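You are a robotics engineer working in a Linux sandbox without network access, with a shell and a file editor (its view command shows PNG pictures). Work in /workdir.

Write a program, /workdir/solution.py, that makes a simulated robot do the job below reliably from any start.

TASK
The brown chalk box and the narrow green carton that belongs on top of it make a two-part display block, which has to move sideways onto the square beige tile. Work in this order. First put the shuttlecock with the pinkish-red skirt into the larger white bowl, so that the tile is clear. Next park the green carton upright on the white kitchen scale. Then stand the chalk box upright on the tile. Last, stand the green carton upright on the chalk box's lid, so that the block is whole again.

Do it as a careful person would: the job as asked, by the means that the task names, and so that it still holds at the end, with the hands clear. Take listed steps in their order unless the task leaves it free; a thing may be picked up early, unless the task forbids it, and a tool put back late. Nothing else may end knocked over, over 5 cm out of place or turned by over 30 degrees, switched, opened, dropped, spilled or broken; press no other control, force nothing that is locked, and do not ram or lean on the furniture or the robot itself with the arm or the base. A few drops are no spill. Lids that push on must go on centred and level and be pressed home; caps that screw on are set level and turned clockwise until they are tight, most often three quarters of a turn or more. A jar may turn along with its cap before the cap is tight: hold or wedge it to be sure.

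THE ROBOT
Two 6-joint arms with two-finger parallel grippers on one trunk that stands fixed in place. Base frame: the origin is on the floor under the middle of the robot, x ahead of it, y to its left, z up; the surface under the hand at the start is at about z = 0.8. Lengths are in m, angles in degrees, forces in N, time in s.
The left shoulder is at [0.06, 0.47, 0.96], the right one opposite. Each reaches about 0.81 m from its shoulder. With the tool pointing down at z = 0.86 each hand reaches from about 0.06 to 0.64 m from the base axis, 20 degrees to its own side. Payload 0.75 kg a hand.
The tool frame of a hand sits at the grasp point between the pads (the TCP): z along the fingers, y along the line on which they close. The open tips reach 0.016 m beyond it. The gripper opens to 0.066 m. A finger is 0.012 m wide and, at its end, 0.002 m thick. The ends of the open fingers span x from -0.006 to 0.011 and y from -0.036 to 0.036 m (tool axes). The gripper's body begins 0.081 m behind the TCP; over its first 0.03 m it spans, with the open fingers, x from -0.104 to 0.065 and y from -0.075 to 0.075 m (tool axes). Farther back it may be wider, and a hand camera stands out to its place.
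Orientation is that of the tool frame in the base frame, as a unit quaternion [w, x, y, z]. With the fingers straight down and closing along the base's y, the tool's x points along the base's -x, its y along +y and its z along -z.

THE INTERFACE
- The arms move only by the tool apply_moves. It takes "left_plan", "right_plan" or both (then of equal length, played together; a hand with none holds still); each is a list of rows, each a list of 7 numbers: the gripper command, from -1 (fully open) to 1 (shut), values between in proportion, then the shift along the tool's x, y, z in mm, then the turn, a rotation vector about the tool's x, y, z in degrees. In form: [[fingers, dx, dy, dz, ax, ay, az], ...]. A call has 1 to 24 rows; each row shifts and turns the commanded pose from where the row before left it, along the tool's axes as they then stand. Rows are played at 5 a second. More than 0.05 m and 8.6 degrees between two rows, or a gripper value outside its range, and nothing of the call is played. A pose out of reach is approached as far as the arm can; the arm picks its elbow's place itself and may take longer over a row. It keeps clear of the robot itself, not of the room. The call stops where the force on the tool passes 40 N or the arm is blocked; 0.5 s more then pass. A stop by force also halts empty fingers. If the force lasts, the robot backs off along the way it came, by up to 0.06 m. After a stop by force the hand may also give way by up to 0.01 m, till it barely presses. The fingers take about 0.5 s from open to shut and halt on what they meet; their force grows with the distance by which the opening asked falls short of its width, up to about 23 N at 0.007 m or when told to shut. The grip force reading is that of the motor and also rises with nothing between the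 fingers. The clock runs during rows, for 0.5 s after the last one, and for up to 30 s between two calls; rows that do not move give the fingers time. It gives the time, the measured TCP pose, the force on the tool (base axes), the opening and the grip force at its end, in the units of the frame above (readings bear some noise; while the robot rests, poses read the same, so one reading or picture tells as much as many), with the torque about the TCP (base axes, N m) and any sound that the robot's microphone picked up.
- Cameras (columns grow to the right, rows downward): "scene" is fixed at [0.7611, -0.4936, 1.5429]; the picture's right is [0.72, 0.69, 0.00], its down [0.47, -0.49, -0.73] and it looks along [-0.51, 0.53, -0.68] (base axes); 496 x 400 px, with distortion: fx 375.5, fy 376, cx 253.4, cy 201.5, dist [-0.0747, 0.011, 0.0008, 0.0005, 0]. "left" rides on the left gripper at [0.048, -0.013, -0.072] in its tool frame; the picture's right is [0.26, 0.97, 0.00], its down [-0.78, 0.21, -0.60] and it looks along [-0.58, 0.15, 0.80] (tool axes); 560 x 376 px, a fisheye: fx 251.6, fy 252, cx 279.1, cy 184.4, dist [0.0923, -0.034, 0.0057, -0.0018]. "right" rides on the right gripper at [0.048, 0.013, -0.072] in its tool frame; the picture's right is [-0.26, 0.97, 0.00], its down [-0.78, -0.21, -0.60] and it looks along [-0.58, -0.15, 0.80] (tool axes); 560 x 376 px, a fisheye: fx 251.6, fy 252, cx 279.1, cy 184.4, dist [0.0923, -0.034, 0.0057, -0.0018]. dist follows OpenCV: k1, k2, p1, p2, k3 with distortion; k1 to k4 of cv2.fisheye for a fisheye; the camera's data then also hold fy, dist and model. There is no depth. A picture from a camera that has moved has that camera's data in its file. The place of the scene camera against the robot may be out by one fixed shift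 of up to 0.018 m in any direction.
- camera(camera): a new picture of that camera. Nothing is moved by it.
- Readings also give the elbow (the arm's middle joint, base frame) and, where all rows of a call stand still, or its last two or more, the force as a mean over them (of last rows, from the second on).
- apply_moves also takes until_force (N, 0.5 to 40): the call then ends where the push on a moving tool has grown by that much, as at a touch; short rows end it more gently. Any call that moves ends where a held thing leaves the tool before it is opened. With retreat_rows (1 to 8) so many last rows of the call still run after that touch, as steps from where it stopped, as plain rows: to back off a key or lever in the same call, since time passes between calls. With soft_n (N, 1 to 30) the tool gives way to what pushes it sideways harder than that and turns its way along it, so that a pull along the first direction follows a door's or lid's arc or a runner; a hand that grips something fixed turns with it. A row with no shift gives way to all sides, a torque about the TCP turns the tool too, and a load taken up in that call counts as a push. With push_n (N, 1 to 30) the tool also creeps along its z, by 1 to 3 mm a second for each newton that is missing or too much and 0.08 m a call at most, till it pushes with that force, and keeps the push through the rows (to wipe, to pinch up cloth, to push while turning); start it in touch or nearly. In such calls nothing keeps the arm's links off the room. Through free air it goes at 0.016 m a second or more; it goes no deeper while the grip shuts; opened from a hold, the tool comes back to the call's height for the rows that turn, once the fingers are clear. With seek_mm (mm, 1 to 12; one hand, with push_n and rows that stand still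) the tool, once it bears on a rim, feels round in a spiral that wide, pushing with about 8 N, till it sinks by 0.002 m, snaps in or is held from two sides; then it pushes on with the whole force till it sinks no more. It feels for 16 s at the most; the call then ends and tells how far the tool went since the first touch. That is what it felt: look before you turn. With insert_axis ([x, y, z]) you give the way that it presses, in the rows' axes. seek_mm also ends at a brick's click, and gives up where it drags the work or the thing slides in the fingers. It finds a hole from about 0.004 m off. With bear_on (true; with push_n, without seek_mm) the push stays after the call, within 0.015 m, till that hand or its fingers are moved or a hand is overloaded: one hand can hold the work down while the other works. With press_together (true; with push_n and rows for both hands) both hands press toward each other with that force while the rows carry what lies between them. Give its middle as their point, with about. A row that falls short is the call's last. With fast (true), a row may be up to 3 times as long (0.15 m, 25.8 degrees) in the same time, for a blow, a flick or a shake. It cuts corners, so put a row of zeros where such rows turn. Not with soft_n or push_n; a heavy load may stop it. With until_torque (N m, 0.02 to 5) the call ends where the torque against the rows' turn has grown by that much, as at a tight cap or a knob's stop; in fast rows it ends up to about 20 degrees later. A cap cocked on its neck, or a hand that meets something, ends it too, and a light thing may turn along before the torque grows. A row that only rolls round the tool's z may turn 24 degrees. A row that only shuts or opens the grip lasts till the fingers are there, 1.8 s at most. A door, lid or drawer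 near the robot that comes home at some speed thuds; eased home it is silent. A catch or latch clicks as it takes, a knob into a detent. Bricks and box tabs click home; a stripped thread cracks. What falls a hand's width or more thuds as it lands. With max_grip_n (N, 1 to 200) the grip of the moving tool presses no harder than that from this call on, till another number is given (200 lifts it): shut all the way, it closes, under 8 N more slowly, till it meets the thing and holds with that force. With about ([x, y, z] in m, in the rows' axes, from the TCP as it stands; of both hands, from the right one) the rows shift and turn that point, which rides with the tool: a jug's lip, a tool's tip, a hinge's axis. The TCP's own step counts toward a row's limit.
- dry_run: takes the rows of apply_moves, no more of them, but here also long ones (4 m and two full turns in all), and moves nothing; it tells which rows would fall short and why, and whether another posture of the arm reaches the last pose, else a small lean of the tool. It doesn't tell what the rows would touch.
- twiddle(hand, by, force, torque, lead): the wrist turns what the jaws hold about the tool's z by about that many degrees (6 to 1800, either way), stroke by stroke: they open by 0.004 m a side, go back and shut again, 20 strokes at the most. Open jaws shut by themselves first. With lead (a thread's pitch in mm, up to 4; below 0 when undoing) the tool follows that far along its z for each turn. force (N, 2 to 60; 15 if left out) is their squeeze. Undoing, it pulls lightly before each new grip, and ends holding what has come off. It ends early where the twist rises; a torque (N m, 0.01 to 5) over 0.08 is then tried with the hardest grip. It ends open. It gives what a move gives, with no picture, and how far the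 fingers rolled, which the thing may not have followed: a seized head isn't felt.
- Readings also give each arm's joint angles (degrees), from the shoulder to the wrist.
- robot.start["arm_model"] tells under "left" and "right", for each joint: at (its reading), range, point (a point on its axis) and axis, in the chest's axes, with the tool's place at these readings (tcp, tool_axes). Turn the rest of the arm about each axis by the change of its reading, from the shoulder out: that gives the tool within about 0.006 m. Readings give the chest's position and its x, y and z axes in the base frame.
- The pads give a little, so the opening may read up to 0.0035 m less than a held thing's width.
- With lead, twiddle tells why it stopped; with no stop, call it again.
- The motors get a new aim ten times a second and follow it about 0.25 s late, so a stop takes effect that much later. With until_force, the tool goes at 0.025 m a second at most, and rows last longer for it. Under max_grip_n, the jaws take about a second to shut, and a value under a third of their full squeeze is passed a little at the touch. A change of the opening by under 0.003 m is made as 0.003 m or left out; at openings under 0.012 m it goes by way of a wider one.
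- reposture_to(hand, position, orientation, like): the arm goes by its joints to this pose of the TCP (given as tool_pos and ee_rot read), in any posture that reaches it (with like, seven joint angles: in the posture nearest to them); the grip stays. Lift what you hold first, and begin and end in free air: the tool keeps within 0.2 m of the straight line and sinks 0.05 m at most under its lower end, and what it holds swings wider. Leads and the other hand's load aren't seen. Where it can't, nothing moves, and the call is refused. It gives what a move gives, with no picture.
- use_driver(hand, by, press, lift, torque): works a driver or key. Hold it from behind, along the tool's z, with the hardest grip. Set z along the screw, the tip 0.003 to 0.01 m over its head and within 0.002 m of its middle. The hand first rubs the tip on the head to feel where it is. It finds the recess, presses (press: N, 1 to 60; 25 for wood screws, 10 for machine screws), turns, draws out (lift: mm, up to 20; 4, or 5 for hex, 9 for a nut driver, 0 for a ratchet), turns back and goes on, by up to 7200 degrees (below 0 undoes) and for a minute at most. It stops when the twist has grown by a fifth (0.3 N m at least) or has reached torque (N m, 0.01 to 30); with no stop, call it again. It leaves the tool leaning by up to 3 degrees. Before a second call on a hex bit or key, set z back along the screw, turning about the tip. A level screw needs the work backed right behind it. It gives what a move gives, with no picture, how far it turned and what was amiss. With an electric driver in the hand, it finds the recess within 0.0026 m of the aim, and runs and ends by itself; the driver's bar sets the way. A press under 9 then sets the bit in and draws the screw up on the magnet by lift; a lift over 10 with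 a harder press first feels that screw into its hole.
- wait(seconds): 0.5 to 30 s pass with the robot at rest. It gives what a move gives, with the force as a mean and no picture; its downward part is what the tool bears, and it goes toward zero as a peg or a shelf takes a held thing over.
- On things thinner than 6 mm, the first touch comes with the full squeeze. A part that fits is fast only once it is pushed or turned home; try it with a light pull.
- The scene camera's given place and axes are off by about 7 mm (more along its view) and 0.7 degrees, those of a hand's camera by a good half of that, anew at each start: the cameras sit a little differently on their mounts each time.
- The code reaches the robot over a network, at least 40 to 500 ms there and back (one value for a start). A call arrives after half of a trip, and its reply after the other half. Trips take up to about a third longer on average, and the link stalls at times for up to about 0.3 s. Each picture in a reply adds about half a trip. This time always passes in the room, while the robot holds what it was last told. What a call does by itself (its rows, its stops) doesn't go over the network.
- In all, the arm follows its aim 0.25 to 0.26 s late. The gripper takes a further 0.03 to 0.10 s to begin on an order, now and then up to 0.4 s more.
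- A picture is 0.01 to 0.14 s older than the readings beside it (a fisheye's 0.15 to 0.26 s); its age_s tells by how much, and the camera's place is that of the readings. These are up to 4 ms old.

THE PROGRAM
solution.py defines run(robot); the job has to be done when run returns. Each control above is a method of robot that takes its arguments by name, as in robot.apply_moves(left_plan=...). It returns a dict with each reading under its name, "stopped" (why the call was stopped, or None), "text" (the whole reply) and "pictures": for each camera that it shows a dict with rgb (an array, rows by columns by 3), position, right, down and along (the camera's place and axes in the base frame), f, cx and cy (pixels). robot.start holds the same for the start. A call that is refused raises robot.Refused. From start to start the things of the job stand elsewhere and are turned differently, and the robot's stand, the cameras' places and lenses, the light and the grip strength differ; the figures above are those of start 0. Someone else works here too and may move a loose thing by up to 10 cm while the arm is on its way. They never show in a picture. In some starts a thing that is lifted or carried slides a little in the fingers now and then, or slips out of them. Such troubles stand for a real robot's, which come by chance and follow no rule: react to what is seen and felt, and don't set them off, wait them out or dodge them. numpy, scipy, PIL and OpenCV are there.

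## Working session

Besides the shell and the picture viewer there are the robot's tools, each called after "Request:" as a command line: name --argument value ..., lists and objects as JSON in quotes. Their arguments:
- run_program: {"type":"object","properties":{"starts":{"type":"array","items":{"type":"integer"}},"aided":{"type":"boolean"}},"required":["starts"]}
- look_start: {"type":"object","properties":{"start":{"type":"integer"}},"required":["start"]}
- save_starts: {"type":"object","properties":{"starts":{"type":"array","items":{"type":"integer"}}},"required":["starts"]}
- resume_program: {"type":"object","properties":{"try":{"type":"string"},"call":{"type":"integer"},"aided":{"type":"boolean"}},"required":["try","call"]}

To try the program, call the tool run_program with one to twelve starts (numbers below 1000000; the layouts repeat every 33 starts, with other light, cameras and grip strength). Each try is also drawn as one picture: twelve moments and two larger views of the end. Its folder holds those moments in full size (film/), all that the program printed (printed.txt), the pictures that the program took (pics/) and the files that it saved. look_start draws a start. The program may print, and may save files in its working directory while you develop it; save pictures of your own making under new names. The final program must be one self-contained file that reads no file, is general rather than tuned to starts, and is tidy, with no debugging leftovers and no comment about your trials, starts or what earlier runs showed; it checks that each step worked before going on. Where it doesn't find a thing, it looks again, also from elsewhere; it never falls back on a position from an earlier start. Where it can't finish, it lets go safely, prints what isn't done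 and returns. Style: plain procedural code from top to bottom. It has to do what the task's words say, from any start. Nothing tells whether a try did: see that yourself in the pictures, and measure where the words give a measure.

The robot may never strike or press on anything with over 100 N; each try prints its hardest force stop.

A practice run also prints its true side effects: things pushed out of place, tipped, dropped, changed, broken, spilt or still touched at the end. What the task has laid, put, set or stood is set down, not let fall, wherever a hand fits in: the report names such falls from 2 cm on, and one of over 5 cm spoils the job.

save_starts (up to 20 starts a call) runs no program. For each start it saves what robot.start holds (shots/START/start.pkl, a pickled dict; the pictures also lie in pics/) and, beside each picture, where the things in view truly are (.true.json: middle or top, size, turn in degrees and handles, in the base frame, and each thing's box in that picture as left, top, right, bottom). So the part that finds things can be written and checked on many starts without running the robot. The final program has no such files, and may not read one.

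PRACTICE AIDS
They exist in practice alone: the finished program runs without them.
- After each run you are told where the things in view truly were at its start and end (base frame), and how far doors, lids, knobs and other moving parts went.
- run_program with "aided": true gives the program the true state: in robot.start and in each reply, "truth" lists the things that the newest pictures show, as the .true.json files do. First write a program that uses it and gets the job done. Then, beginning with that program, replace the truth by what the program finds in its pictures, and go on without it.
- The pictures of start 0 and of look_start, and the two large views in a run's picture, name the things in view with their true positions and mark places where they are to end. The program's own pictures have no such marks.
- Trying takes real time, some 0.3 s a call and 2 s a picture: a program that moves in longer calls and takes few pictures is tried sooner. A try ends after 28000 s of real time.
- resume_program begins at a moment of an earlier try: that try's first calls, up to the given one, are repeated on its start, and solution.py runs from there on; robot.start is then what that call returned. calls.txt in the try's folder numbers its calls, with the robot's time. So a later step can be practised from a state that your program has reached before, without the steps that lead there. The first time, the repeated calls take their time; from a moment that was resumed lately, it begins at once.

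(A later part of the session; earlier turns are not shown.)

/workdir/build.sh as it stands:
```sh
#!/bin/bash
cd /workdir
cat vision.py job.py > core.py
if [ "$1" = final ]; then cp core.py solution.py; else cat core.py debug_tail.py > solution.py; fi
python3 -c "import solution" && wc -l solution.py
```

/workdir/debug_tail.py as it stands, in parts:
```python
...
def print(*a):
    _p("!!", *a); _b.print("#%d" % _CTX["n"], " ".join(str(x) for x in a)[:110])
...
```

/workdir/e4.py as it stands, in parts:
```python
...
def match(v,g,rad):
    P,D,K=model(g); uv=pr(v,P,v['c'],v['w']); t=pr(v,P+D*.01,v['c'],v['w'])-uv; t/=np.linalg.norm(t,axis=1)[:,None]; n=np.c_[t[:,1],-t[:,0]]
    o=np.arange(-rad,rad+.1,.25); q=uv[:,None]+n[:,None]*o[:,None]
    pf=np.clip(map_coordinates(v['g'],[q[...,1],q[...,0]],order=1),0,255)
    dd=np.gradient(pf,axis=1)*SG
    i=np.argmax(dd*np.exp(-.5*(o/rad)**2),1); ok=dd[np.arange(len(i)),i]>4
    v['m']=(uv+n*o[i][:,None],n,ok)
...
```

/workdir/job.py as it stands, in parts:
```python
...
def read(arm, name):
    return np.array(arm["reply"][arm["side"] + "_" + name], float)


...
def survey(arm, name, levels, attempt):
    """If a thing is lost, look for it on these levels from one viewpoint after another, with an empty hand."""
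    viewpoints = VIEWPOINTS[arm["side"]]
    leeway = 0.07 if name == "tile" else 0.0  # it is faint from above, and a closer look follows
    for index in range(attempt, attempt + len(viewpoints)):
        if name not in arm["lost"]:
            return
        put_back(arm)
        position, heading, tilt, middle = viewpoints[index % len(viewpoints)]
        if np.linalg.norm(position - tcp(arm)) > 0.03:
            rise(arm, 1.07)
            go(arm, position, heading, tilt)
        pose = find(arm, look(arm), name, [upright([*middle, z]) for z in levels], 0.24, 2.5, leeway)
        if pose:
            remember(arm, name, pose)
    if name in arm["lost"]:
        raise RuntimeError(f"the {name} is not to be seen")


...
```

```bash
cd /workdir && grep -H "FIND.*shuttlecock" runs/*/log.txt | grep -v REJ | awk '{v=$NF; if (v<0) v=-v; if (v>25) print}' | cut -c1-170; python3 - <<'EOF'
s=open('job.py').read()
a='''    leeway = 0.07 if name == "tile" else 0.0'''
b='''    slack = 0.5 if name == "shuttlecock" else 2.5  # from afar it is too small to tell the lean
    leeway = 0.07 if name == "tile" else 0.0'''
assert s.count(a)==1; s=s.replace(a,b)
a='''0.24, 2.5, leeway)'''
assert s.count(a)==1; s=s.replace(a,'0.24, slack, leeway)')
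open('job.py','w').write(s)
EOF
cat > estat.py <<'EOF'
import re,glob,collections,numpy as np
D=collections.defaultdict(list)
for f in sorted(glob.glob('runs/0[123]*/log.txt')):
    if f<'runs/015': continue
    for l in open(f):
        m=re.match(r'FIND (\d+) (\w) r([\d.]+) lean \[.*?\] (\w+) .* m([-\d.]+) err \[(-?\d+) (-?\d+) (-?\d+)\] (-?\d+) *$',l)
        if m: D[m[4],m[2],m[3]].append((np.hypot(int(m[6]),int(m[7])),float(m[5]),f.split('/')[1]+':'+m[1]))
for k,v in sorted(D.items()):
    e=np.array([x[0] for x in v]); w=sorted(v,reverse=True)[:3]
    print(k,len(v),'med %.0f p95 %.0f'%(np.median(e),np.percentile(e,95)),[(round(a),c) for a,b,c in w])
EOF
python3 estat.py
```

```text
runs/016_start76/log.txt:FIND 5 r r0.24 lean [-0.1 -1. ] shuttlecock [363 -144 799] 37/0 e0.89 f0.94 sh1.00 m1.11 err [43 26 -3] -172 
runs/016_start76/log.txt:FIND 6 r r0.12 lean [ 0.4 -2. ] shuttlecock [364 -144 795] 37/0 e0.64 f0.89 sh0.84 m0.96 err [44 26 -7] -172 
runs/016_start76/log.txt:FIND 7 r r0.12 lean [ 0.4 -2.2] shuttlecock [362 -146 798] 37/0 e0.70 f0.92 sh0.62 m1.01 err [42 25 -4] -172 
runs/016_start76/log.txt:FIND 9 r r0.12 lean [ 2.1 -1.7] shuttlecock [357 -129 797] 33/0 e0.75 f0.96 sh0.83 m1.07 err [40 33 -5] 171 
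runs/016_start76/log.txt:FIND 10 r r0.12 lean [ 1.7 -0.9] shuttlecock [355 -135 798] 32/0 e0.69 f0.97 sh0.65 m1.01 err [38 28 -4] 170 
runs/016_start76/log.txt:FIND 12 r r0.12 lean [ 0.7 -0.8] shuttlecock [359 -130 795] 33/0 e0.66 f0.88 sh0.79 m0.98 err [38 30 -7] 168 
runs/016_start76/log.txt:FIND 13 r r0.12 lean [ 1.2 -1. ] shuttlecock [358 -132 799] 33/0 e0.64 f0.96 sh0.60 m0.96 err [38 28 -3] 168 
runs/016_start80/log.txt:FIND 5 r r0.24 lean [0.1 0.3] shuttlecock [370 -92 799] 29/0 e0.93 f0.96 sh1.00 m1.15 err [39 23 -3] 169 
runs/016_start80/log.txt:FIND 6 r r0.12 lean [ 0.2 -0.7] shuttlecock [372 -92 797] 29/0 e0.84 f0.98 sh0.90 m1.16 err [41 23 -5] 169 
runs/016_start80/log.txt:FIND 7 r r0.12 lean [ 1.4 -1.6] shuttlecock [372 -90 797] 29/0 e0.75 f0.92 sh0.60 m1.07 err [41 25 -5] 169 
('bowl', 'r', '0.12') 206 med 4 p95 17 [(34, '018_start99:5'), (26, '018_start100:5'), (25, '025_start55:4')]
('bowl', 'r', '0.24') 66 med 10 p95 21 [(26, '024_start62:0'), (22, '018_start100:0'), (21, '015_start67:0')]
('box', 'l', '0.12') 306 med 5 p95 11 [(17, '031_start94:24'), (16, '017_start85:26'), (15, '025_start58:25')]
('box', 'l', '0.24') 66 med 17 p95 40 [(63, '031_start61:9'), (62, '016_start77:12'), (42, '035_start259:8')]
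('box', 'r', '0.03') 61 med 9 p95 22 [(35, '015_start67:27'), (34, '015_start67:29'), (22, '035_start103:32')]
('box', 'r', '0.06') 54 med 10 p95 30 [(36, '015_start67:25'), (30, '019_start103:35'), (30, '015_start70:24')]
('box', 'r', '0.12') 219 med 7 p95 18 [(26, '015_start67:31'), (24, '015_start67:41'), (23, '015_start67:39')]
('carton', 'l', '0.12') 424 med 4 p95 14 [(30, '036_start94:9'), (30, '035_start259:9'), (29, '031_start94:10')]
('carton', 'l', '0.24') 1 med 48 p95 48 [(48, '016_start77:41')]
('carton', 'r', '0.03') 56 med 7 p95 19 [(25, '015_start67:40'), (24, '015_start67:38'), (20, '031_start61:38')]
('carton', 'r', '0.06') 53 med 8 p95 26 [(69, '031_start61:36'), (34, '015_start67:36'), (28, '024_start94:51')]
('carton', 'r', '0.12') 53 med 6 p95 20 [(24, '015_start67:42'), (20, '019_start103:50'), (20, '015_start70:39')]
('scale', 'l', '0.12') 186 med 9 p95 27 [(39, '016_start78:22'), (35, '031_start94:16'), (31, '031_start94:20')]
('scale', 'l', '0.24') 63 med 16 p95 39 [(86, '017_start85:17'), (39, '035_start259:7'), (39, '024_start94:8')]
('shuttlecock', 'r', '0.12') 168 med 6 p95 25 [(52, '016_start76:9'), (51, '016_start76:6'), (49, '016_start76:7')]
('shuttlecock', 'r', '0.24') 67 med 18 p95 45 [(78, '036_start104:1'), (50, '016_start76:5'), (47, '031_start103:1')]
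('tile', 'r', '0.12') 197 med 8 p95 21 [(53, '031_start61:18'), (51, '017_start82:25'), (26, '015_start67:19')]
('tile', 'r', '0.24') 6 med 10 p95 18 [(20, '025_start54:22'), (13, '017_start82:33'), (13, '025_start56:23')]
```

```bash
cd /workdir && ./build.sh final && awk 'length>120' solution.py; cp solution.py final_037.py; cp job.py job_037.py; cp vision.py vision_037.py; md5sum solution.py; grep -nE "open\(|pickle|truth|DEBUG|start [0-9]" solution.py; python3 -m pyflakes solution.py 2>/dev/null; diff final_032.py solution.py
```

```text
919 solution.py
fb655b970de89493c5b2be06b635b0ea  solution.py
554,555c554,558
< def find(arm, view, name, guesses, radius, slack):
<     """The pose of a thing that is seen within radius of a guess, or None. slack: degrees that the lean may change."""
---
> def find(arm, view, name, guesses, radius, slack, leeway=0.0):
>     """The pose of a thing that is seen within radius of a guess, or None.
> 
>     slack: degrees by which the lean may change; leeway: by how much the fit may fall short of the usual.
>     """
560c563
<     return pose if pose["match"] > SHAPES[name]["least"] else None
---
>     return pose if pose["match"] > SHAPES[name]["least"] - leeway else None
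612,613c615,617
<     for height in (0.018, 0.011, 0.004):
<         goal = point + UP * (GRASPS[name]["depth"] + height)
---
>     depth = GRASPS[name]["depth"]
>     for height in np.arange(depth + 0.018, 0.012, -0.007):
>         goal = point + UP * height
616c620
<             rise(arm, goal[2] + 0.045)
---
>             rise(arm, point[2] + depth + 0.055)
718a723,724
>     slack = 0.5 if name == "shuttlecock" else 2.5  # from afar it is too small to tell the lean
>     leeway = 0.07 if name == "tile" else 0.0  # it is faint from above, and a closer look follows
727c733
<         pose = find(arm, look(arm), name, [upright([*middle, z]) for z in levels], 0.24, 2.5)
---
>         pose = find(arm, look(arm), name, [upright([*middle, z]) for z in levels], 0.24, slack, leeway)
```

Request:
run_program --starts '[263,264,265,266,267,268,269,270,271,272,273,274]'

```text
start 263: the program ran to its end; ended at 245 s after 171 calls; force stops 0; side effects: none; picture: runs/037_start263/film.png
truly, at the start (base frame, m): pink shuttlecock middle [0.261, -0.062, 0.831], turned -84.0 degrees; mixing bowl middle [0.347, -0.226, 0.834], turned 115.0 degrees; gel carton middle [0.358, 0.124, 0.986], turned -152.0 degrees; kitchen scale pan top [0.318, 0.35, 0.818], turned -90.0 degrees; chalk box middle [0.358, 0.124, 0.858], turned -152.0 degrees; swatch tile middle [0.3, -0.03, 0.806], turned -90.0 degrees; chalk box lid middle [0.358, 0.124, 0.918], turned to -0.0 degrees (shut 0.0, open 170.0); gel carton lid middle [0.358, 0.124, 1.055], turned to -0.0 degrees (shut 0.0, open 170.0); kitchen scale tare button middle [0.214, 0.295, 0.819], slid to -0.0 (shut 0.0, open 0.002); kitchen scale middle [0.3, 0.35, 0.809], turned -90.0 degrees
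truly, at the end (base frame, m): pink shuttlecock middle [0.35, -0.226, 0.838], turned -112.0 degrees; mixing bowl middle [0.347, -0.226, 0.834], turned 115.0 degrees; gel carton middle [0.299, -0.04, 0.998], turned -158.0 degrees; kitchen scale pan top [0.318, 0.35, 0.818], turned -90.0 degrees; chalk box middle [0.3, -0.038, 0.87], turned 113.0 degrees; swatch tile middle [0.3, -0.03, 0.806], turned -90.0 degrees; chalk box lid middle [0.3, -0.038, 0.93], turned to -0.0 degrees (shut 0.0, open 170.0); gel carton lid middle [0.299, -0.039, 1.067], turned to -0.0 degrees (shut 0.0, open 170.0); kitchen scale tare button middle [0.214, 0.295, 0.819], slid to -0.0 (shut 0.0, open 0.002); lid middle [0.255, -0.57, 0.848], turned -90.0 degrees; kitchen scale middle [0.3, 0.35, 0.809], turned -90.0 degrees; aloe gel jar middle [0.255, -0.57, 0.825], turned -90.0 degrees; blue shuttlecock middle [0.605, -0.368, 0.821], turned 25.0 degrees
truly, parts that move: chalk box lid turns from 0 (shut) to 170 (open) degrees: -0 at the start, -0 to -0 on the way, -0 at the end; gel carton lid turns from 0 (shut) to 170 (open) degrees: -0 at the start, -0 to -0 on the way, -0 at the end; kitchen scale tare button slides from 0 (shut) to 2 (open) mm: -0 at the start, -0 to -0 on the way, -0 at the end; after sun lotion pump bottle pump slides from 0 (shut) to 13 (open) mm: -0 at the start, -0 to -0 on the way, -0 at the end
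Done.

start 264: the program ran to its end; ended at 289 s after 178 calls; force stops 0; side effects: none; picture: runs/037_start264/film.png
truly, at the start (base frame, m): pink shuttlecock middle [0.311, -0.112, 0.831], turned -84.0 degrees; mixing bowl middle [0.335, -0.283, 0.834], turned 71.0 degrees; gel carton middle [0.33, 0.121, 0.986], turned -145.0 degrees; kitchen scale pan top [0.368, 0.3, 0.818], turned -90.0 degrees; chalk box middle [0.33, 0.121, 0.858], turned -145.0 degrees; swatch tile middle [0.35, -0.08, 0.806], turned -90.0 degrees; chalk box lid middle [0.33, 0.121, 0.918], turned to -0.0 degrees (shut 0.0, open 170.0); gel carton lid middle [0.33, 0.121, 1.055], turned to -0.0 degrees (shut 0.0, open 170.0); kitchen scale tare button middle [0.264, 0.245, 0.819], slid to -0.0 (shut 0.0, open 0.002); kitchen scale middle [0.35, 0.3, 0.809], turned -90.0 degrees
truly, at the end (base frame, m): pink shuttlecock middle [0.338, -0.279, 0.838], turned -99.0 degrees; mixing bowl middle [0.335, -0.283, 0.834], turned 71.0 degrees; gel carton middle [0.347, -0.087, 0.998], turned -157.0 degrees; kitchen scale pan top [0.368, 0.3, 0.818], turned -90.0 degrees; chalk box middle [0.346, -0.084, 0.87], turned 116.0 degrees; swatch tile middle [0.35, -0.08, 0.806], turned -90.0 degrees; chalk box lid middle [0.346, -0.084, 0.93], turned to -0.0 degrees (shut 0.0, open 170.0); gel carton lid middle [0.347, -0.087, 1.067], turned to -0.0 degrees (shut 0.0, open 170.0); kitchen scale tare button middle [0.264, 0.245, 0.819], slid to -0.0 (shut 0.0, open 0.002); kitchen scale middle [0.35, 0.3, 0.809], turned -90.0 degrees; lid middle [0.305, -0.62, 0.848], turned -90.0 degrees; aloe gel jar middle [0.305, -0.62, 0.825], turned -90.0 degrees; blue shuttlecock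 middle [0.654, -0.418, 0.821], turned 25.0 degrees
truly, parts that move: chalk box lid turns from 0 (shut) to 170 (open) degrees: -0 at the start, -0 to -0 on the way, -0 at the end; gel carton lid turns from 0 (shut) to 170 (open) degrees: -0 at the start, -0 to -0 on the way, -0 at the end; kitchen scale tare button slides from 0 (shut) to 2 (open) mm: -0 at the start, -0 to -0 on the way, -0 at the end; after sun lotion pump bottle pump slides from 0 (shut) to 13 (open) mm: -0 at the start, -0 to -0 on the way, -0 at the end
Done.

start 265: the program ran to its end; ended at 235 s after 183 calls; force stops 0; side effects: none; picture: runs/037_start265/film.png
truly, at the start (base frame, m): pink shuttlecock middle [0.311, -0.112, 0.831], turned -84.0 degrees; mixing bowl middle [0.326, -0.369, 0.834], turned -43.0 degrees; gel carton middle [0.424, 0.099, 0.986], turned -10.0 degrees; kitchen scale pan top [0.368, 0.3, 0.818], turned -90.0 degrees; chalk box middle [0.424, 0.099, 0.858], turned -10.0 degrees; swatch tile middle [0.35, -0.08, 0.806], turned -90.0 degrees; chalk box lid middle [0.424, 0.098, 0.918], turned to -0.0 degrees (shut 0.0, open 170.0); gel carton lid middle [0.424, 0.098, 1.055], turned to -0.0 degrees (shut 0.0, open 170.0); kitchen scale tare button middle [0.264, 0.245, 0.819], slid to -0.0 (shut 0.0, open 0.002); kitchen scale middle [0.35, 0.3, 0.809], turned -90.0 degrees
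truly, at the end (base frame, m): pink shuttlecock middle [0.332, -0.368, 0.838], turned -116.0 degrees; mixing bowl middle [0.326, -0.369, 0.834], turned -43.0 degrees; gel carton middle [0.354, -0.092, 0.998], turned -69.0 degrees; kitchen scale pan top [0.368, 0.3, 0.818], turned -90.0 degrees; chalk box middle [0.35, -0.093, 0.87], turned -63.0 degrees; swatch tile middle [0.35, -0.08, 0.806], turned -90.0 degrees; chalk box lid middle [0.349, -0.093, 0.93], turned to -0.0 degrees (shut 0.0, open 170.0); gel carton lid middle [0.354, -0.093, 1.067], turned to -0.0 degrees (shut 0.0, open 170.0); kitchen scale tare button middle [0.264, 0.245, 0.819], slid to -0.0 (shut 0.0, open 0.002); kitchen scale middle [0.35, 0.3, 0.809], turned -90.0 degrees; lid middle [0.305, -0.62, 0.848], turned -90.0 degrees; blue shuttlecock middle [0.654, -0.418, 0.821], turned 25.0 degrees; aloe gel jar middle [0.305, -0.62, 0.825], turned -90.0 degrees
truly, parts that move: chalk box lid turns from 0 (shut) to 170 (open) degrees: -0 at the start, -0 to -0 on the way, -0 at the end; gel carton lid turns from 0 (shut) to 170 (open) degrees: -0 at the start, -0 to -0 on the way, -0 at the end; kitchen scale tare button slides from 0 (shut) to 2 (open) mm: -0 at the start, -0 to -0 on the way, -0 at the end
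Done.

start 266: the program ran to its end; ended at 245 s after 169 calls; force stops 0; side effects: none; picture: runs/037_start266/film.png
truly, at the start (base frame, m): pink shuttlecock middle [0.311, -0.012, 0.831], turned -84.0 degrees; mixing bowl middle [0.379, -0.172, 0.834], turned 154.0 degrees; gel carton middle [0.473, 0.232, 0.986], turned -20.0 degrees; kitchen scale pan top [0.368, 0.4, 0.818], turned -90.0 degrees; chalk box middle [0.473, 0.232, 0.858], turned -20.0 degrees; swatch tile middle [0.35, 0.02, 0.806], turned -90.0 degrees; chalk box lid middle [0.473, 0.232, 0.918], turned to -0.0 degrees (shut 0.0, open 170.0); gel carton lid middle [0.473, 0.232, 1.055], turned to -0.0 degrees (shut 0.0, open 170.0); lid middle [0.305, -0.52, 0.848], turned -90.0 degrees; kitchen scale tare button middle [0.264, 0.345, 0.819], slid to -0.0 (shut 0.0, open 0.002); kitchen scale middle [0.35, 0.4, 0.809], turned -90.0 degrees; makeup brush middle [0.32, -0.68, 0.816], turned -70.0 degrees; water mist bottle middle [0.48, -0.75, 0.912], turned -90.0 degrees
truly, at the end (base frame, m): pink shuttlecock middle [0.383, -0.17, 0.838], turned -105.0 degrees; mixing bowl middle [0.379, -0.172, 0.834], turned 154.0 degrees; gel carton middle [0.355, 0.014, 0.998], turned -58.0 degrees; kitchen scale pan top [0.368, 0.4, 0.818], turned -90.0 degrees; chalk box middle [0.352, 0.012, 0.87], turned -57.0 degrees; swatch tile middle [0.35, 0.019, 0.806], turned -90.0 degrees; chalk box lid middle [0.352, 0.012, 0.93], turned to -0.0 degrees (shut 0.0, open 170.0); gel carton lid middle [0.354, 0.014, 1.067], turned to -0.0 degrees (shut 0.0, open 170.0); kitchen scale tare button middle [0.264, 0.345, 0.819], slid to -0.0 (shut 0.0, open 0.002); lid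 middle [0.305, -0.52, 0.848], turned -90.0 degrees; blue shuttlecock middle [0.655, -0.318, 0.821], turned 25.0 degrees; kitchen scale middle [0.35, 0.4, 0.809], turned -90.0 degrees
truly, parts that move: chalk box lid turns from 0 (shut) to 170 (open) degrees: -0 at the start, -0 to -0 on the way, -0 at the end; gel carton lid turns from 0 (shut) to 170 (open) degrees: -0 at the start, -0 to -0 on the way, -0 at the end; kitchen scale tare button slides from 0 (shut) to 2 (open) mm: -0 at the start, -0 to -0 on the way, -0 at the end
Done.

start 267: the program ran to its end; ended at 243 s after 172 calls; force stops 0; side effects: none; picture: runs/037_start267/film.png
truly, at the start (base frame, m): pink shuttlecock middle [0.311, -0.062, 0.831], turned -84.0 degrees; mixing bowl middle [0.363, -0.219, 0.834], turned -7.0 degrees; gel carton middle [0.327, 0.165, 0.986], turned -12.0 degrees; kitchen scale pan top [0.368, 0.35, 0.818], turned -90.0 degrees; chalk box middle [0.327, 0.165, 0.858], turned -12.0 degrees; swatch tile middle [0.35, -0.03, 0.806], turned -90.0 degrees; chalk box lid middle [0.327, 0.165, 0.918], turned to -0.0 degrees (shut 0.0, open 170.0); gel carton lid middle [0.327, 0.165, 1.055], turned to -0.0 degrees (shut 0.0, open 170.0); kitchen scale tare button middle [0.264, 0.295, 0.819], slid to -0.0 (shut 0.0, open 0.002); kitchen scale middle [0.35, 0.35, 0.809], turned -90.0 degrees
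truly, at the end (base frame, m): pink shuttlecock middle [0.365, -0.217, 0.838], turned -129.0 degrees; mixing bowl middle [0.363, -0.219, 0.834], turned -7.0 degrees; gel carton middle [0.353, -0.032, 0.998], turned -62.0 degrees; kitchen scale pan top [0.368, 0.35, 0.818], turned -90.0 degrees; chalk box middle [0.348, -0.033, 0.87], turned -62.0 degrees; swatch tile middle [0.35, -0.03, 0.806], turned -90.0 degrees; chalk box lid middle [0.348, -0.034, 0.93], turned to -0.0 degrees (shut 0.0, open 170.0); gel carton lid middle [0.353, -0.033, 1.067], turned to -0.0 degrees (shut 0.0, open 170.0); kitchen scale tare button middle [0.264, 0.295, 0.819], slid to -0.0 (shut 0.0, open 0.002); kitchen scale middle [0.35, 0.35, 0.809], turned -90.0 degrees; lid middle [0.305, -0.57, 0.848], turned -90.0 degrees; aloe gel jar middle [0.305, -0.57, 0.825], turned -90.0 degrees; blue shuttlecock middle [0.655, -0.368, 0.821], turned 25.0 degrees
truly, parts that move: chalk box lid turns from 0 (shut) to 170 (open) degrees: -0 at the start, -0 to -0 on the way, -0 at the end; gel carton lid turns from 0 (shut) to 170 (open) degrees: -0 at the start, -0 to -0 on the way, -0 at the end; kitchen scale tare button slides from 0 (shut) to 2 (open) mm: -0 at the start, -0 to -0 on the way, -0 at the end
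Done.

start 268: the program ran to its end; ended at 252 s after 171 calls; force stops 0; side effects: none; picture: runs/037_start268/film.png
truly, at the start (base frame, m): pink shuttlecock middle [0.311, -0.062, 0.831], turned -84.0 degrees; mixing bowl middle [0.341, -0.275, 0.834], turned 89.0 degrees; gel carton middle [0.361, 0.113, 0.986], turned -169.0 degrees; kitchen scale pan top [0.368, 0.35, 0.818], turned -90.0 degrees; chalk box middle [0.361, 0.113, 0.858], turned -169.0 degrees; swatch tile middle [0.35, -0.03, 0.806], turned -90.0 degrees; chalk box lid middle [0.361, 0.113, 0.918], turned to -0.0 degrees (shut 0.0, open 170.0); gel carton lid middle [0.361, 0.113, 1.055], turned to -0.0 degrees (shut 0.0, open 170.0); kitchen scale tare button middle [0.264, 0.295, 0.819], slid to -0.0 (shut 0.0, open 0.002); kitchen scale middle [0.35, 0.35, 0.809], turned -90.0 degrees
truly, at the end (base frame, m): pink shuttlecock middle [0.347, -0.275, 0.838], turned -105.0 degrees; mixing bowl middle [0.341, -0.275, 0.834], turned 89.0 degrees; gel carton middle [0.359, -0.037, 0.998], turned -149.0 degrees; kitchen scale pan top [0.368, 0.35, 0.818], turned -90.0 degrees; chalk box middle [0.352, -0.04, 0.87], turned 118.0 degrees; swatch tile middle [0.35, -0.03, 0.806], turned -90.0 degrees; chalk box lid middle [0.353, -0.039, 0.93], turned to -0.0 degrees (shut 0.0, open 170.0); gel carton lid middle [0.359, -0.037, 1.067], turned to -0.0 degrees (shut 0.0, open 170.0); kitchen scale tare button middle [0.264, 0.295, 0.819], slid to -0.0 (shut 0.0, open 0.002); kitchen scale middle [0.35, 0.35, 0.809], turned -90.0 degrees; lid middle [0.305, -0.57, 0.848], turned -90.0 degrees; blue shuttlecock middle [0.654, -0.368, 0.821], turned 25.0 degrees
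truly, parts that move: chalk box lid turns from 0 (shut) to 170 (open) degrees: -0 at the start, -0 to -0 on the way, -0 at the end; gel carton lid turns from 0 (shut) to 170 (open) degrees: -0 at the start, -0 to -0 on the way, -0 at the end; kitchen scale tare button slides from 0 (shut) to 2 (open) mm: -0 at the start, -0 to -0 on the way, -0 at the end; after sun lotion pump bottle pump slides from 0 (shut) to 13 (open) mm: -0 at the start, -0 to -0 on the way, -0 at the end
Done.

start 269: the program ran to its end; ended at 299 s after 191 calls; force stops 0; side effects: none; picture: runs/037_start269/film.png
truly, at the start (base frame, m): pink shuttlecock middle [0.361, -0.012, 0.831], turned -84.0 degrees; mixing bowl middle [0.464, -0.2, 0.834], turned -87.0 degrees; gel carton middle [0.381, 0.195, 0.986], turned 42.0 degrees; kitchen scale pan top [0.418, 0.4, 0.818], turned -90.0 degrees; chalk box middle [0.381, 0.195, 0.858], turned 42.0 degrees; swatch tile middle [0.4, 0.02, 0.806], turned -90.0 degrees; chalk box lid middle [0.381, 0.195, 0.918], turned to -0.0 degrees (shut 0.0, open 170.0); gel carton lid middle [0.381, 0.195, 1.055], turned to -0.0 degrees (shut 0.0, open 170.0); kitchen scale tare button middle [0.314, 0.345, 0.819], slid to -0.0 (shut 0.0, open 0.002); kitchen scale middle [0.4, 0.4, 0.809], turned -90.0 degrees; lid middle [0.355, -0.52, 0.848], turned -90.0 degrees; aloe gel jar middle [0.355, -0.52, 0.825], turned -90.0 degrees; makeup brush middle [0.37, -0.68, 0.816], turned -70.0 degrees
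truly, at the end (base frame, m): pink shuttlecock middle [0.466, -0.203, 0.838], turned -111.0 degrees; mixing bowl middle [0.464, -0.2, 0.834], turned -87.0 degrees; gel carton middle [0.401, 0.011, 0.998], turned 32.0 degrees; kitchen scale pan top [0.418, 0.4, 0.818], turned -90.0 degrees; chalk box middle [0.401, 0.014, 0.87], turned -57.0 degrees; swatch tile middle [0.4, 0.02, 0.806], turned -90.0 degrees; chalk box lid middle [0.4, 0.014, 0.93], turned to -0.0 degrees (shut 0.0, open 170.0); gel carton lid middle [0.401, 0.01, 1.067], turned to -0.0 degrees (shut 0.0, open 170.0); kitchen scale tare button middle [0.314, 0.345, 0.819], slid to -0.0 (shut 0.0, open 0.002); lid middle [0.355, -0.52, 0.848], turned -90.0 degrees; blue shuttlecock middle [0.705, -0.318, 0.821], turned 25.0 degrees; kitchen scale middle [0.4, 0.4, 0.809], turned -90.0 degrees; aloe gel jar middle [0.355, -0.52, 0.825], turned -90.0 degrees
truly, parts that move: chalk box lid turns from 0 (shut) to 170 (open) degrees: -0 at the start, -0 to 0.2 on the way, -0 at the end; gel carton lid turns from 0 (shut) to 170 (open) degrees: -0 at the start, -0 to -0 on the way, -0 at the end; kitchen scale tare button slides from 0 (shut) to 2 (open) mm: -0 at the start, -0 to -0 on the way, -0 at the end; after sun lotion pump bottle pump slides from 0 (shut) to 13 (open) mm: -0 at the start, -0 to -0 on the way, -0 at the end
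stand box on tile: stopped in row 2 (left hand): the held thing left the tool; the commanded pose is now the measured one
Done.

start 270: the program ran to its end; ended at 225 s after 169 calls; force stops 0; side effects: none; picture: runs/037_start270/film.png
truly, at the start (base frame, m): pink shuttlecock middle [0.311, -0.012, 0.831], turned -84.0 degrees; mixing bowl middle [0.442, -0.197, 0.834], turned -4.0 degrees; gel carton middle [0.453, 0.16, 0.986], turned -94.0 degrees; kitchen scale pan top [0.368, 0.4, 0.818], turned -90.0 degrees; chalk box middle [0.453, 0.16, 0.858], turned -94.0 degrees; swatch tile middle [0.35, 0.02, 0.806], turned -90.0 degrees; chalk box lid middle [0.453, 0.16, 0.918], turned to -0.0 degrees (shut 0.0, open 170.0); gel carton lid middle [0.453, 0.16, 1.055], turned to -0.0 degrees (shut 0.0, open 170.0); kitchen scale tare button middle [0.264, 0.345, 0.819], slid to -0.0 (shut 0.0, open 0.002); kitchen scale middle [0.35, 0.4, 0.809], turned -90.0 degrees
truly, at the end (base frame, m): pink shuttlecock middle [0.447, -0.194, 0.838], turned -97.0 degrees; mixing bowl middle [0.442, -0.197, 0.834], turned -4.0 degrees; gel carton middle [0.354, 0.009, 0.998], turned -148.0 degrees; kitchen scale pan top [0.368, 0.4, 0.818], turned -90.0 degrees; chalk box middle [0.352, 0.012, 0.87], turned -58.0 degrees; swatch tile middle [0.35, 0.02, 0.806], turned -90.0 degrees; chalk box lid middle [0.352, 0.012, 0.93], turned to -0.0 degrees (shut 0.0, open 170.0); gel carton lid middle [0.354, 0.009, 1.067], turned to -0.0 degrees (shut 0.0, open 170.0); kitchen scale tare button middle [0.264, 0.345, 0.819], slid to -0.0 (shut 0.0, open 0.002); lid middle [0.305, -0.52, 0.848], turned -90.0 degrees; aloe gel jar middle [0.305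, -0.52, 0.825], turned -90.0 degrees; blue shuttlecock middle [0.654, -0.318, 0.821], turned 25.0 degrees; kitchen scale middle [0.35, 0.4, 0.809], turned -90.0 degrees
truly, parts that move: chalk box lid turns from 0 (shut) to 170 (open) degrees: -0 at the start, -0 to -0 on the way, -0 at the end; gel carton lid turns from 0 (shut) to 170 (open) degrees: -0 at the start, -0 to -0 on the way, -0 at the end; kitchen scale tare button slides from 0 (shut) to 2 (open) mm: -0 at the start, -0 to -0 on the way, -0 at the end; gel carton tuck flap turns from 0 (shut) to 80 (open) degrees: 0.1 at the start, 0.1 to 0.1 on the way, 0.1 at the end
Done.

start 271: the program ran to its end; ended at 231 s after 172 calls; force stops 0; side effects: none; picture: runs/037_start271/film.png
truly, at the start (base frame, m): pink shuttlecock middle [0.311, -0.062, 0.831], turned -84.0 degrees; mixing bowl middle [0.41, -0.227, 0.834], turned -51.0 degrees; gel carton middle [0.406, 0.117, 0.986], turned 151.0 degrees; kitchen scale pan top [0.368, 0.35, 0.818], turned -90.0 degrees; chalk box middle [0.406, 0.117, 0.858], turned 151.0 degrees; swatch tile middle [0.35, -0.03, 0.806], turned -90.0 degrees; chalk box lid middle [0.406, 0.117, 0.918], turned to -0.0 degrees (shut 0.0, open 170.0); gel carton lid middle [0.406, 0.117, 1.055], turned to -0.0 degrees (shut 0.0, open 170.0); kitchen scale tare button middle [0.264, 0.295, 0.819], slid to -0.0 (shut 0.0, open 0.002); kitchen scale middle [0.35, 0.35, 0.809], turned -90.0 degrees
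truly, at the end (base frame, m): pink shuttlecock middle [0.415, -0.22, 0.838], turned -93.0 degrees; mixing bowl middle [0.41, -0.227, 0.834], turned -51.0 degrees; gel carton middle [0.354, -0.038, 0.998], turned 122.0 degrees; kitchen scale pan top [0.368, 0.35, 0.818], turned -90.0 degrees; chalk box middle [0.351, -0.037, 0.87], turned 120.0 degrees; swatch tile middle [0.35, -0.03, 0.806], turned -90.0 degrees; chalk box lid middle [0.351, -0.037, 0.93], turned to -0.0 degrees (shut 0.0, open 170.0); gel carton lid middle [0.355, -0.038, 1.067], turned to -0.0 degrees (shut 0.0, open 170.0); kitchen scale tare button middle [0.264, 0.295, 0.819], slid to -0.0 (shut 0.0, open 0.002); lid middle [0.305, -0.57, 0.848], turned -90.0 degrees; kitchen scale middle [0.35, 0.35, 0.809], turned -90.0 degrees; aloe gel jar middle [0.305, -0.57, 0.825], turned -90.0 degrees; blue shuttlecock middle [0.654, -0.368, 0.821], turned 25.0 degrees
truly, parts that move: chalk box lid turns from 0 (shut) to 170 (open) degrees: -0 at the start, -0 to -0 on the way, -0 at the end; gel carton lid turns from 0 (shut) to 170 (open) degrees: -0 at the start, -0 to -0 on the way, -0 at the end; kitchen scale tare button slides from 0 (shut) to 2 (open) mm: -0 at the start, -0 to -0 on the way, -0 at the end
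Done.

start 272: the program ran to its end; ended at 230 s after 167 calls; force stops 0; side effects: none; picture: runs/037_start272/film.png
truly, at the start (base frame, m): pink shuttlecock middle [0.311, -0.012, 0.831], turned -84.0 degrees; mixing bowl middle [0.366, -0.265, 0.834], turned 121.0 degrees; gel carton middle [0.472, 0.223, 0.986], turned 117.0 degrees; kitchen scale pan top [0.368, 0.4, 0.818], turned -90.0 degrees; chalk box middle [0.472, 0.223, 0.858], turned 117.0 degrees; swatch tile middle [0.35, 0.02, 0.806], turned -90.0 degrees; chalk box lid middle [0.472, 0.223, 0.918], turned to -0.0 degrees (shut 0.0, open 170.0); gel carton lid middle [0.472, 0.223, 1.055], turned to -0.0 degrees (shut 0.0, open 170.0); kitchen scale tare button middle [0.264, 0.345, 0.819], slid to -0.0 (shut 0.0, open 0.002); kitchen scale middle [0.35, 0.4, 0.809], turned -90.0 degrees
truly, at the end (base frame, m): pink shuttlecock middle [0.37, -0.263, 0.838], turned -108.0 degrees; mixing bowl middle [0.366, -0.265, 0.834], turned 121.0 degrees; gel carton middle [0.351, 0.012, 0.998], turned 117.0 degrees; kitchen scale pan top [0.368, 0.4, 0.818], turned -90.0 degrees; chalk box middle [0.351, 0.013, 0.87], turned 120.0 degrees; swatch tile middle [0.35, 0.02, 0.806], turned -90.0 degrees; chalk box lid middle [0.351, 0.014, 0.93], turned to -0.0 degrees (shut 0.0, open 170.0); gel carton lid middle [0.352, 0.012, 1.067], turned to -0.0 degrees (shut 0.0, open 170.0); blue shuttlecock middle [0.654, -0.318, 0.821], turned 25.0 degrees; lid middle [0.305, -0.52, 0.848], turned -90.0 degrees; aloe gel jar middle [0.305, -0.52, 0.825], turned -90.0 degrees; kitchen scale tare button middle [0.264, 0.345, 0.819], slid to -0.0 (shut 0.0, open 0.002)
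truly, parts that move: chalk box lid turns from 0 (shut) to 170 (open) degrees: -0 at the start, -0 to -0 on the way, -0 at the end; gel carton lid turns from 0 (shut) to 170 (open) degrees: -0 at the start, -0 to -0 on the way, -0 at the end; kitchen scale tare button slides from 0 (shut) to 2 (open) mm: -0 at the start, -0 to -0 on the way, -0 at the end; gel carton tuck flap turns from 0 (shut) to 80 (open) degrees: -1.8 at the start, -1.8 to 1.1 on the way, 1.1 at the end
Done.

start 273: the program ran to its end; ended at 251 s after 174 calls; force stops 0; side effects: none; picture: runs/037_start273/film.png
truly, at the start (base frame, m): pink shuttlecock middle [0.311, -0.112, 0.831], turned -84.0 degrees; mixing bowl middle [0.403, -0.26, 0.834], turned 171.0 degrees; gel carton middle [0.367, 0.096, 0.986], turned 112.0 degrees; kitchen scale pan top [0.368, 0.3, 0.818], turned -90.0 degrees; chalk box middle [0.367, 0.096, 0.858], turned 112.0 degrees; swatch tile middle [0.35, -0.08, 0.806], turned -90.0 degrees; chalk box lid middle [0.367, 0.096, 0.918], turned to -0.0 degrees (shut 0.0, open 170.0); gel carton lid middle [0.367, 0.096, 1.055], turned to -0.0 degrees (shut 0.0, open 170.0); kitchen scale tare button middle [0.264, 0.245, 0.819], slid to -0.0 (shut 0.0, open 0.002); kitchen scale middle [0.35, 0.3, 0.809], turned -90.0 degrees
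truly, at the end (base frame, m): pink shuttlecock middle [0.408, -0.258, 0.838], turned -95.0 degrees; mixing bowl middle [0.403, -0.26, 0.834], turned 171.0 degrees; gel carton middle [0.348, -0.087, 0.998], turned 122.0 degrees; kitchen scale pan top [0.368, 0.3, 0.818], turned -90.0 degrees; chalk box middle [0.345, -0.086, 0.87], turned 118.0 degrees; swatch tile middle [0.35, -0.081, 0.806], turned -90.0 degrees; chalk box lid middle [0.345, -0.086, 0.93], turned to -0.0 degrees (shut 0.0, open 170.0); gel carton lid middle [0.348, -0.087, 1.067], turned to -0.0 degrees (shut 0.0, open 170.0); kitchen scale tare button middle [0.264, 0.245, 0.819], slid to -0.0 (shut 0.0, open 0.002); kitchen scale middle [0.35, 0.3, 0.809], turned -90.0 degrees; lid middle [0.305, -0.62, 0.848], turned -90.0 degrees; aloe gel jar middle [0.305, -0.62, 0.825], turned -90.0 degrees; blue shuttlecock middle [0.654, -0.418, 0.821], turned 25.0 degrees
truly, parts that move: chalk box lid turns from 0 (shut) to 170 (open) degrees: -0 at the start, -0 to -0 on the way, -0 at the end; gel carton lid turns from 0 (shut) to 170 (open) degrees: -0 at the start, -0 to 0.1 on the way, -0 at the end; kitchen scale tare button slides from 0 (shut) to 2 (open) mm: -0 at the start, -0 to -0 on the way, -0 at the end
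Done.

start 274: the program ran to its end; ended at 262 s after 181 calls; force stops 0; side effects: none; picture: runs/037_start274/film.png
truly, at the start (base frame, m): pink shuttlecock middle [0.311, -0.062, 0.831], turned -84.0 degrees; mixing bowl middle [0.409, -0.202, 0.834], turned -87.0 degrees; gel carton middle [0.445, 0.126, 0.986], turned -85.0 degrees; kitchen scale pan top [0.368, 0.35, 0.818], turned -90.0 degrees; chalk box middle [0.445, 0.126, 0.858], turned -85.0 degrees; swatch tile middle [0.35, -0.03, 0.806], turned -90.0 degrees; chalk box lid middle [0.445, 0.126, 0.918], turned to -0.0 degrees (shut 0.0, open 170.0); gel carton lid middle [0.444, 0.126, 1.055], turned to -0.0 degrees (shut 0.0, open 170.0); kitchen scale tare button middle [0.264, 0.295, 0.819], slid to -0.0 (shut 0.0, open 0.002); kitchen scale middle [0.35, 0.35, 0.809], turned -90.0 degrees
truly, at the end (base frame, m): pink shuttlecock middle [0.415, -0.199, 0.838], turned -89.0 degrees; mixing bowl middle [0.409, -0.202, 0.834], turned -87.0 degrees; gel carton middle [0.351, -0.056, 0.998], turned -62.0 degrees; kitchen scale pan top [0.368, 0.35, 0.818], turned -90.0 degrees; chalk box middle [0.349, -0.058, 0.87], turned -63.0 degrees; swatch tile middle [0.35, -0.03, 0.806], turned -90.0 degrees; chalk box lid middle [0.348, -0.058, 0.93], turned to -0.0 degrees (shut 0.0, open 170.0); gel carton lid middle [0.35, -0.056, 1.067], turned to -0.0 degrees (shut 0.0, open 170.0); kitchen scale tare button middle [0.264, 0.295, 0.819], slid to -0.0 (shut 0.0, open 0.002); lid middle [0.305, -0.57, 0.848], turned -90.0 degrees; aloe gel jar middle [0.305, -0.57, 0.825], turned -90.0 degrees; kitchen scale middle [0.35, 0.35, 0.809], turned -90.0 degrees; blue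 shuttlecock middle [0.655, -0.368, 0.821], turned 25.0 degrees
truly, parts that move: chalk box lid turns from 0 (shut) to 170 (open) degrees: -0 at the start, -0 to -0 on the way, -0 at the end; gel carton lid turns from 0 (shut) to 170 (open) degrees: -0 at the start, -0 to -0 on the way, -0 at the end; kitchen scale tare button slides from 0 (shut) to 2 (open) mm: -0 at the start, -0 to -0 on the way, -0 at the end
Done.
```

View /workdir/runs/037_start274/film.png

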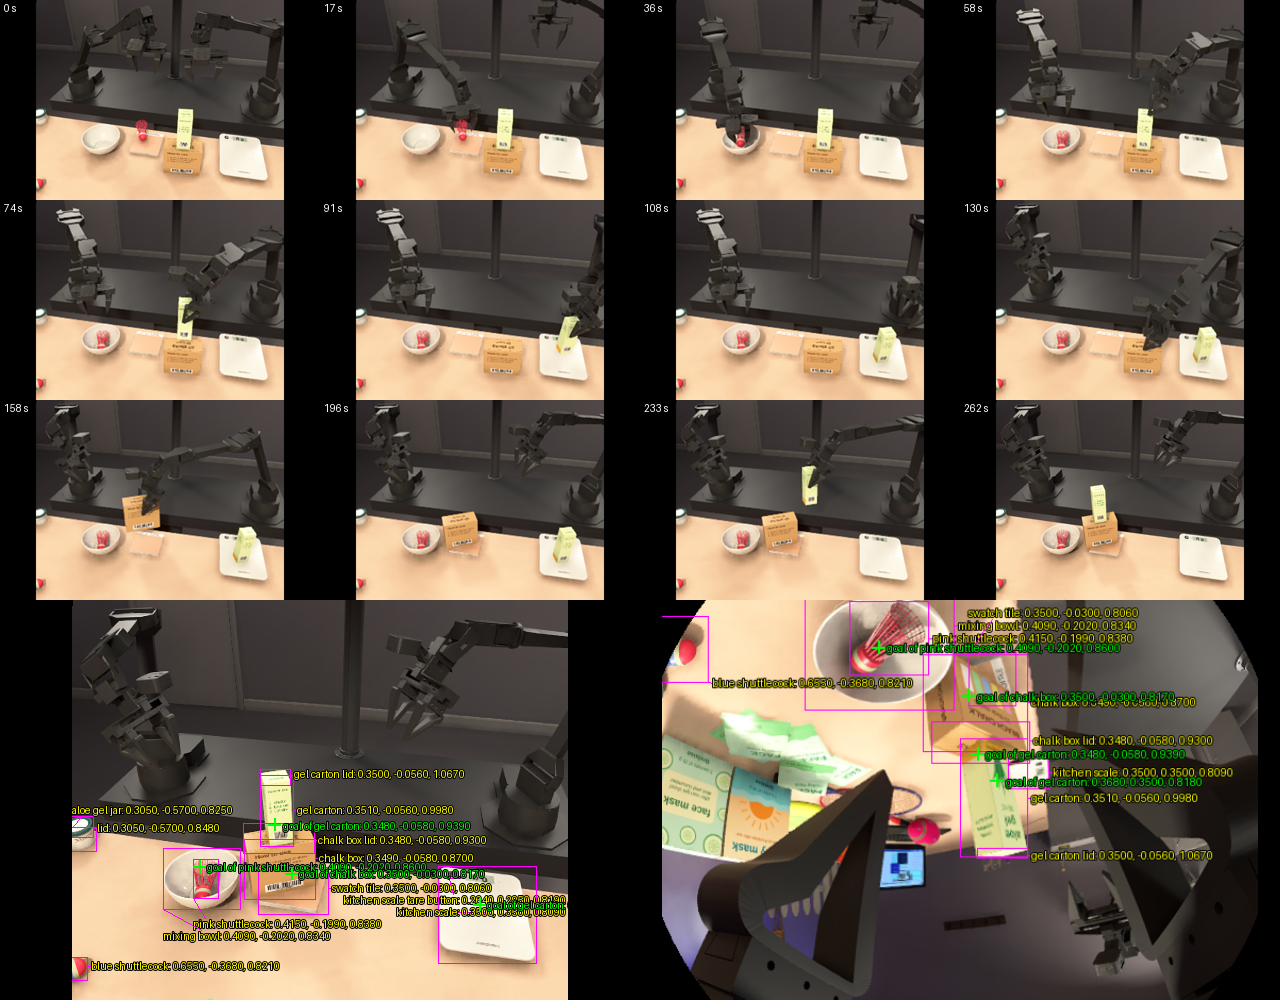

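View /workdir/runs/037_start269/film.png

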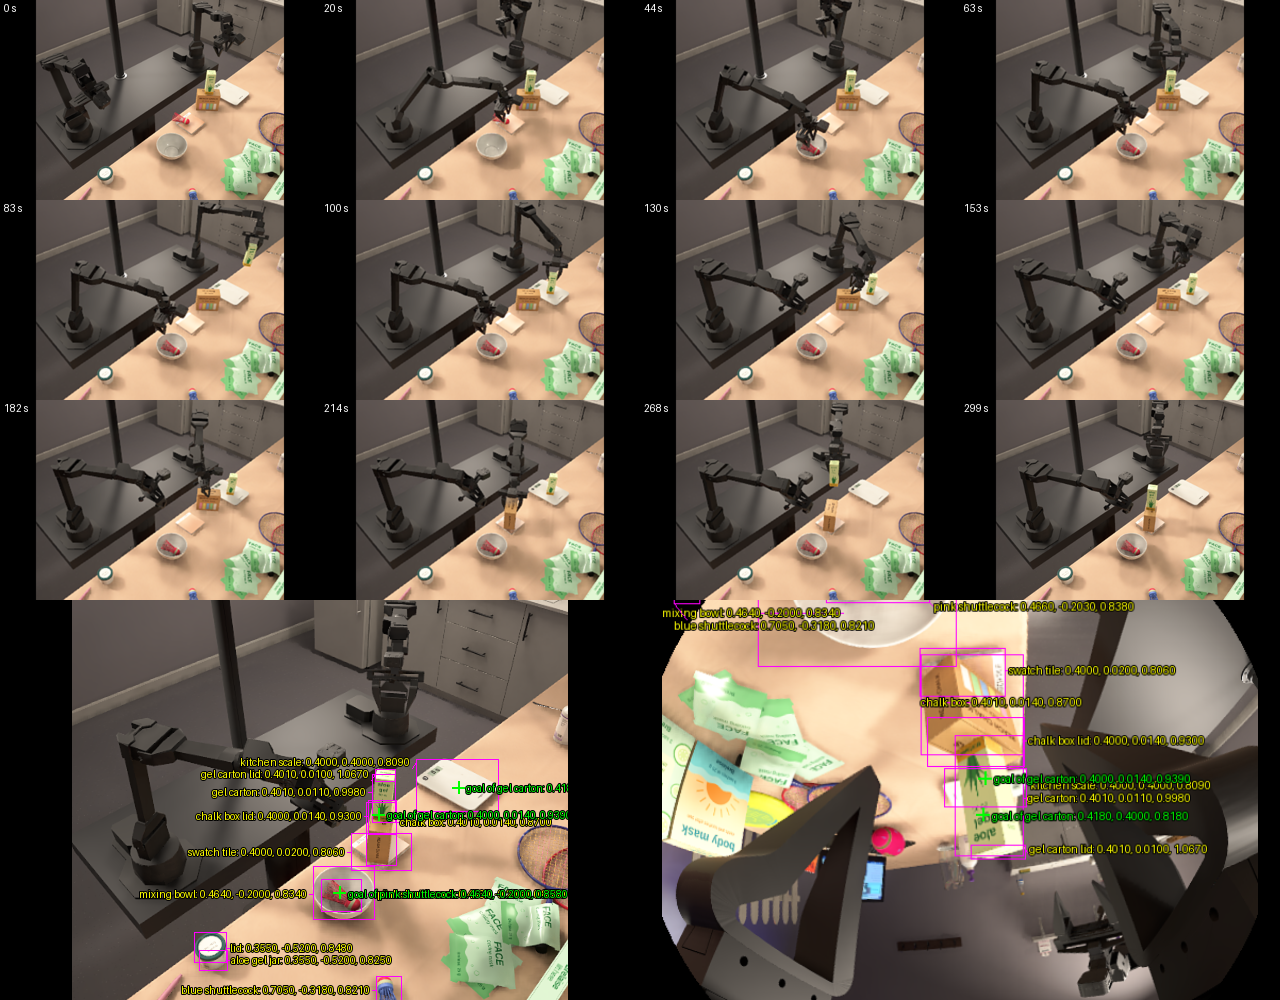

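```bash
cd /workdir && ls runs/037_start274 runs/037_start274/pics | head -120 | tr '\n' ' '; echo; sed -n 75,150p runs/037_start274/calls.txt | cut -c1-200
```

```text
runs/037_start274: calls.txt film film.png pics printed.txt solution.py  runs/037_start274/pics: 000_left.json 000_left.png 000_right.json 000_right.png 000_scene.json 000_scene.png 003_right.json 003_right.png 004_right.json 004_right.png 008_right.json 008_right.png 010_right.json 010_right.png 023_right.json 023_right.png 025_right.json 025_right.png 033_right.json 033_right.png 034_left.json 034_left.png 035_left.json 035_left.png 039_left.json 039_left.png 041_left.json 041_left.png 043_left.json 043_left.png 064_left.json 064_left.png 067_left.json 067_left.png 094_left.json 094_left.png 098_right.json 098_right.png 100_left.json 100_left.png 103_left.json 103_left.png 105_left.json 105_left.png 107_left.json 107_left.png 110_left.json 110_left.png 112_left.json 112_left.png 128_right.json 128_right.png 131_right.json 131_right.png 166_right.json 166_right.png 168_right.json 168_right.png 170_left.json 170_left.png 172_left.json 172_left.png 175_left.json 175_left.png 193_right.json 193_right.png 195_right.json 195_right.png 215_right.json 215_right.png 
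75 109.9 s camera
76 113.1 s apply_moves
77 116.4 s apply_moves
78 116.7 s camera
79 120.3 s apply_moves
80 120.5 s camera
81 123.3 s apply_moves
82 123.5 s camera
83 125.5 s apply_moves
84 125.7 s camera
85 127.6 s apply_moves
86 127.8 s camera
87 129.9 s apply_moves
88 130.1 s camera
89 132.3 s apply_moves
90 132.5 s camera
91 134.4 s apply_moves
92 135.6 s apply_moves
93 136.7 s apply_moves
94 137.8 s apply_moves
95 138.9 s apply_moves
96 140.1 s apply_moves
97 141.2 s apply_moves
98 142.4 s apply_moves
99 144.1 s apply_moves
100 145.6 s apply_moves
101 146.9 s apply_moves
102 148.3 s apply_moves
103 151.0 s apply_moves
104 151.2 s camera
105 157.8 s apply_moves
106 158.0 s camera
107 162.8 s apply_moves
108 163.7 s apply_moves
109 164.6 s apply_moves
110 165.6 s apply_moves
111 166.5 s apply_moves
112 167.4 s apply_moves
113 168.3 s apply_moves
114 169.3 s apply_moves
115 170.2 s apply_moves
116 171.1 s apply_moves
117 172.1 s apply_moves
118 173.0 s apply_moves
119 173.9 s apply_moves
120 174.8 s apply_moves
121 175.8 s apply_moves
122 176.7 s apply_moves
123 177.6 s apply_moves
124 178.5 s apply_moves
125 179.4 s apply_moves
126 180.4 s apply_moves
127 181.3 s apply_moves
128 182.5 s apply_moves
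129 183.4 s apply_moves
130 184.3 s apply_moves
131 185.3 s apply_moves
132 186.2 s apply_moves
133 187.7 s apply_moves
134 190.2 s apply_moves
135 194.0 s apply_moves
136 196.3 s apply_moves
137 196.6 s camera
138 198.6 s apply_moves
139 198.8 s camera
140 203.5 s apply_moves
141 203.8 s camera
142 206.0 s apply_moves
143 206.3 s camera
144 208.6 s apply_moves
145 208.8 s camera
146 211.2 s apply_moves
147 212.1 s apply_moves
148 213.2 s apply_moves
149 214.4 s apply_moves
150 215.5 s apply_moves
```

```bash
cd /workdir && ./build.sh && python3 -c "
from PIL import Image
fs=['098','128','131','166']
im=Image.new('RGB',(1680,1128))
for k,f in enumerate(fs): im.paste(Image.open(f'runs/037_start274/pics/{f}_right.png').resize((840,564),Image.LANCZOS),(840*(k%2),564*(k//2)))
im.save('m274.png')"
```

```text
982 solution.py
```

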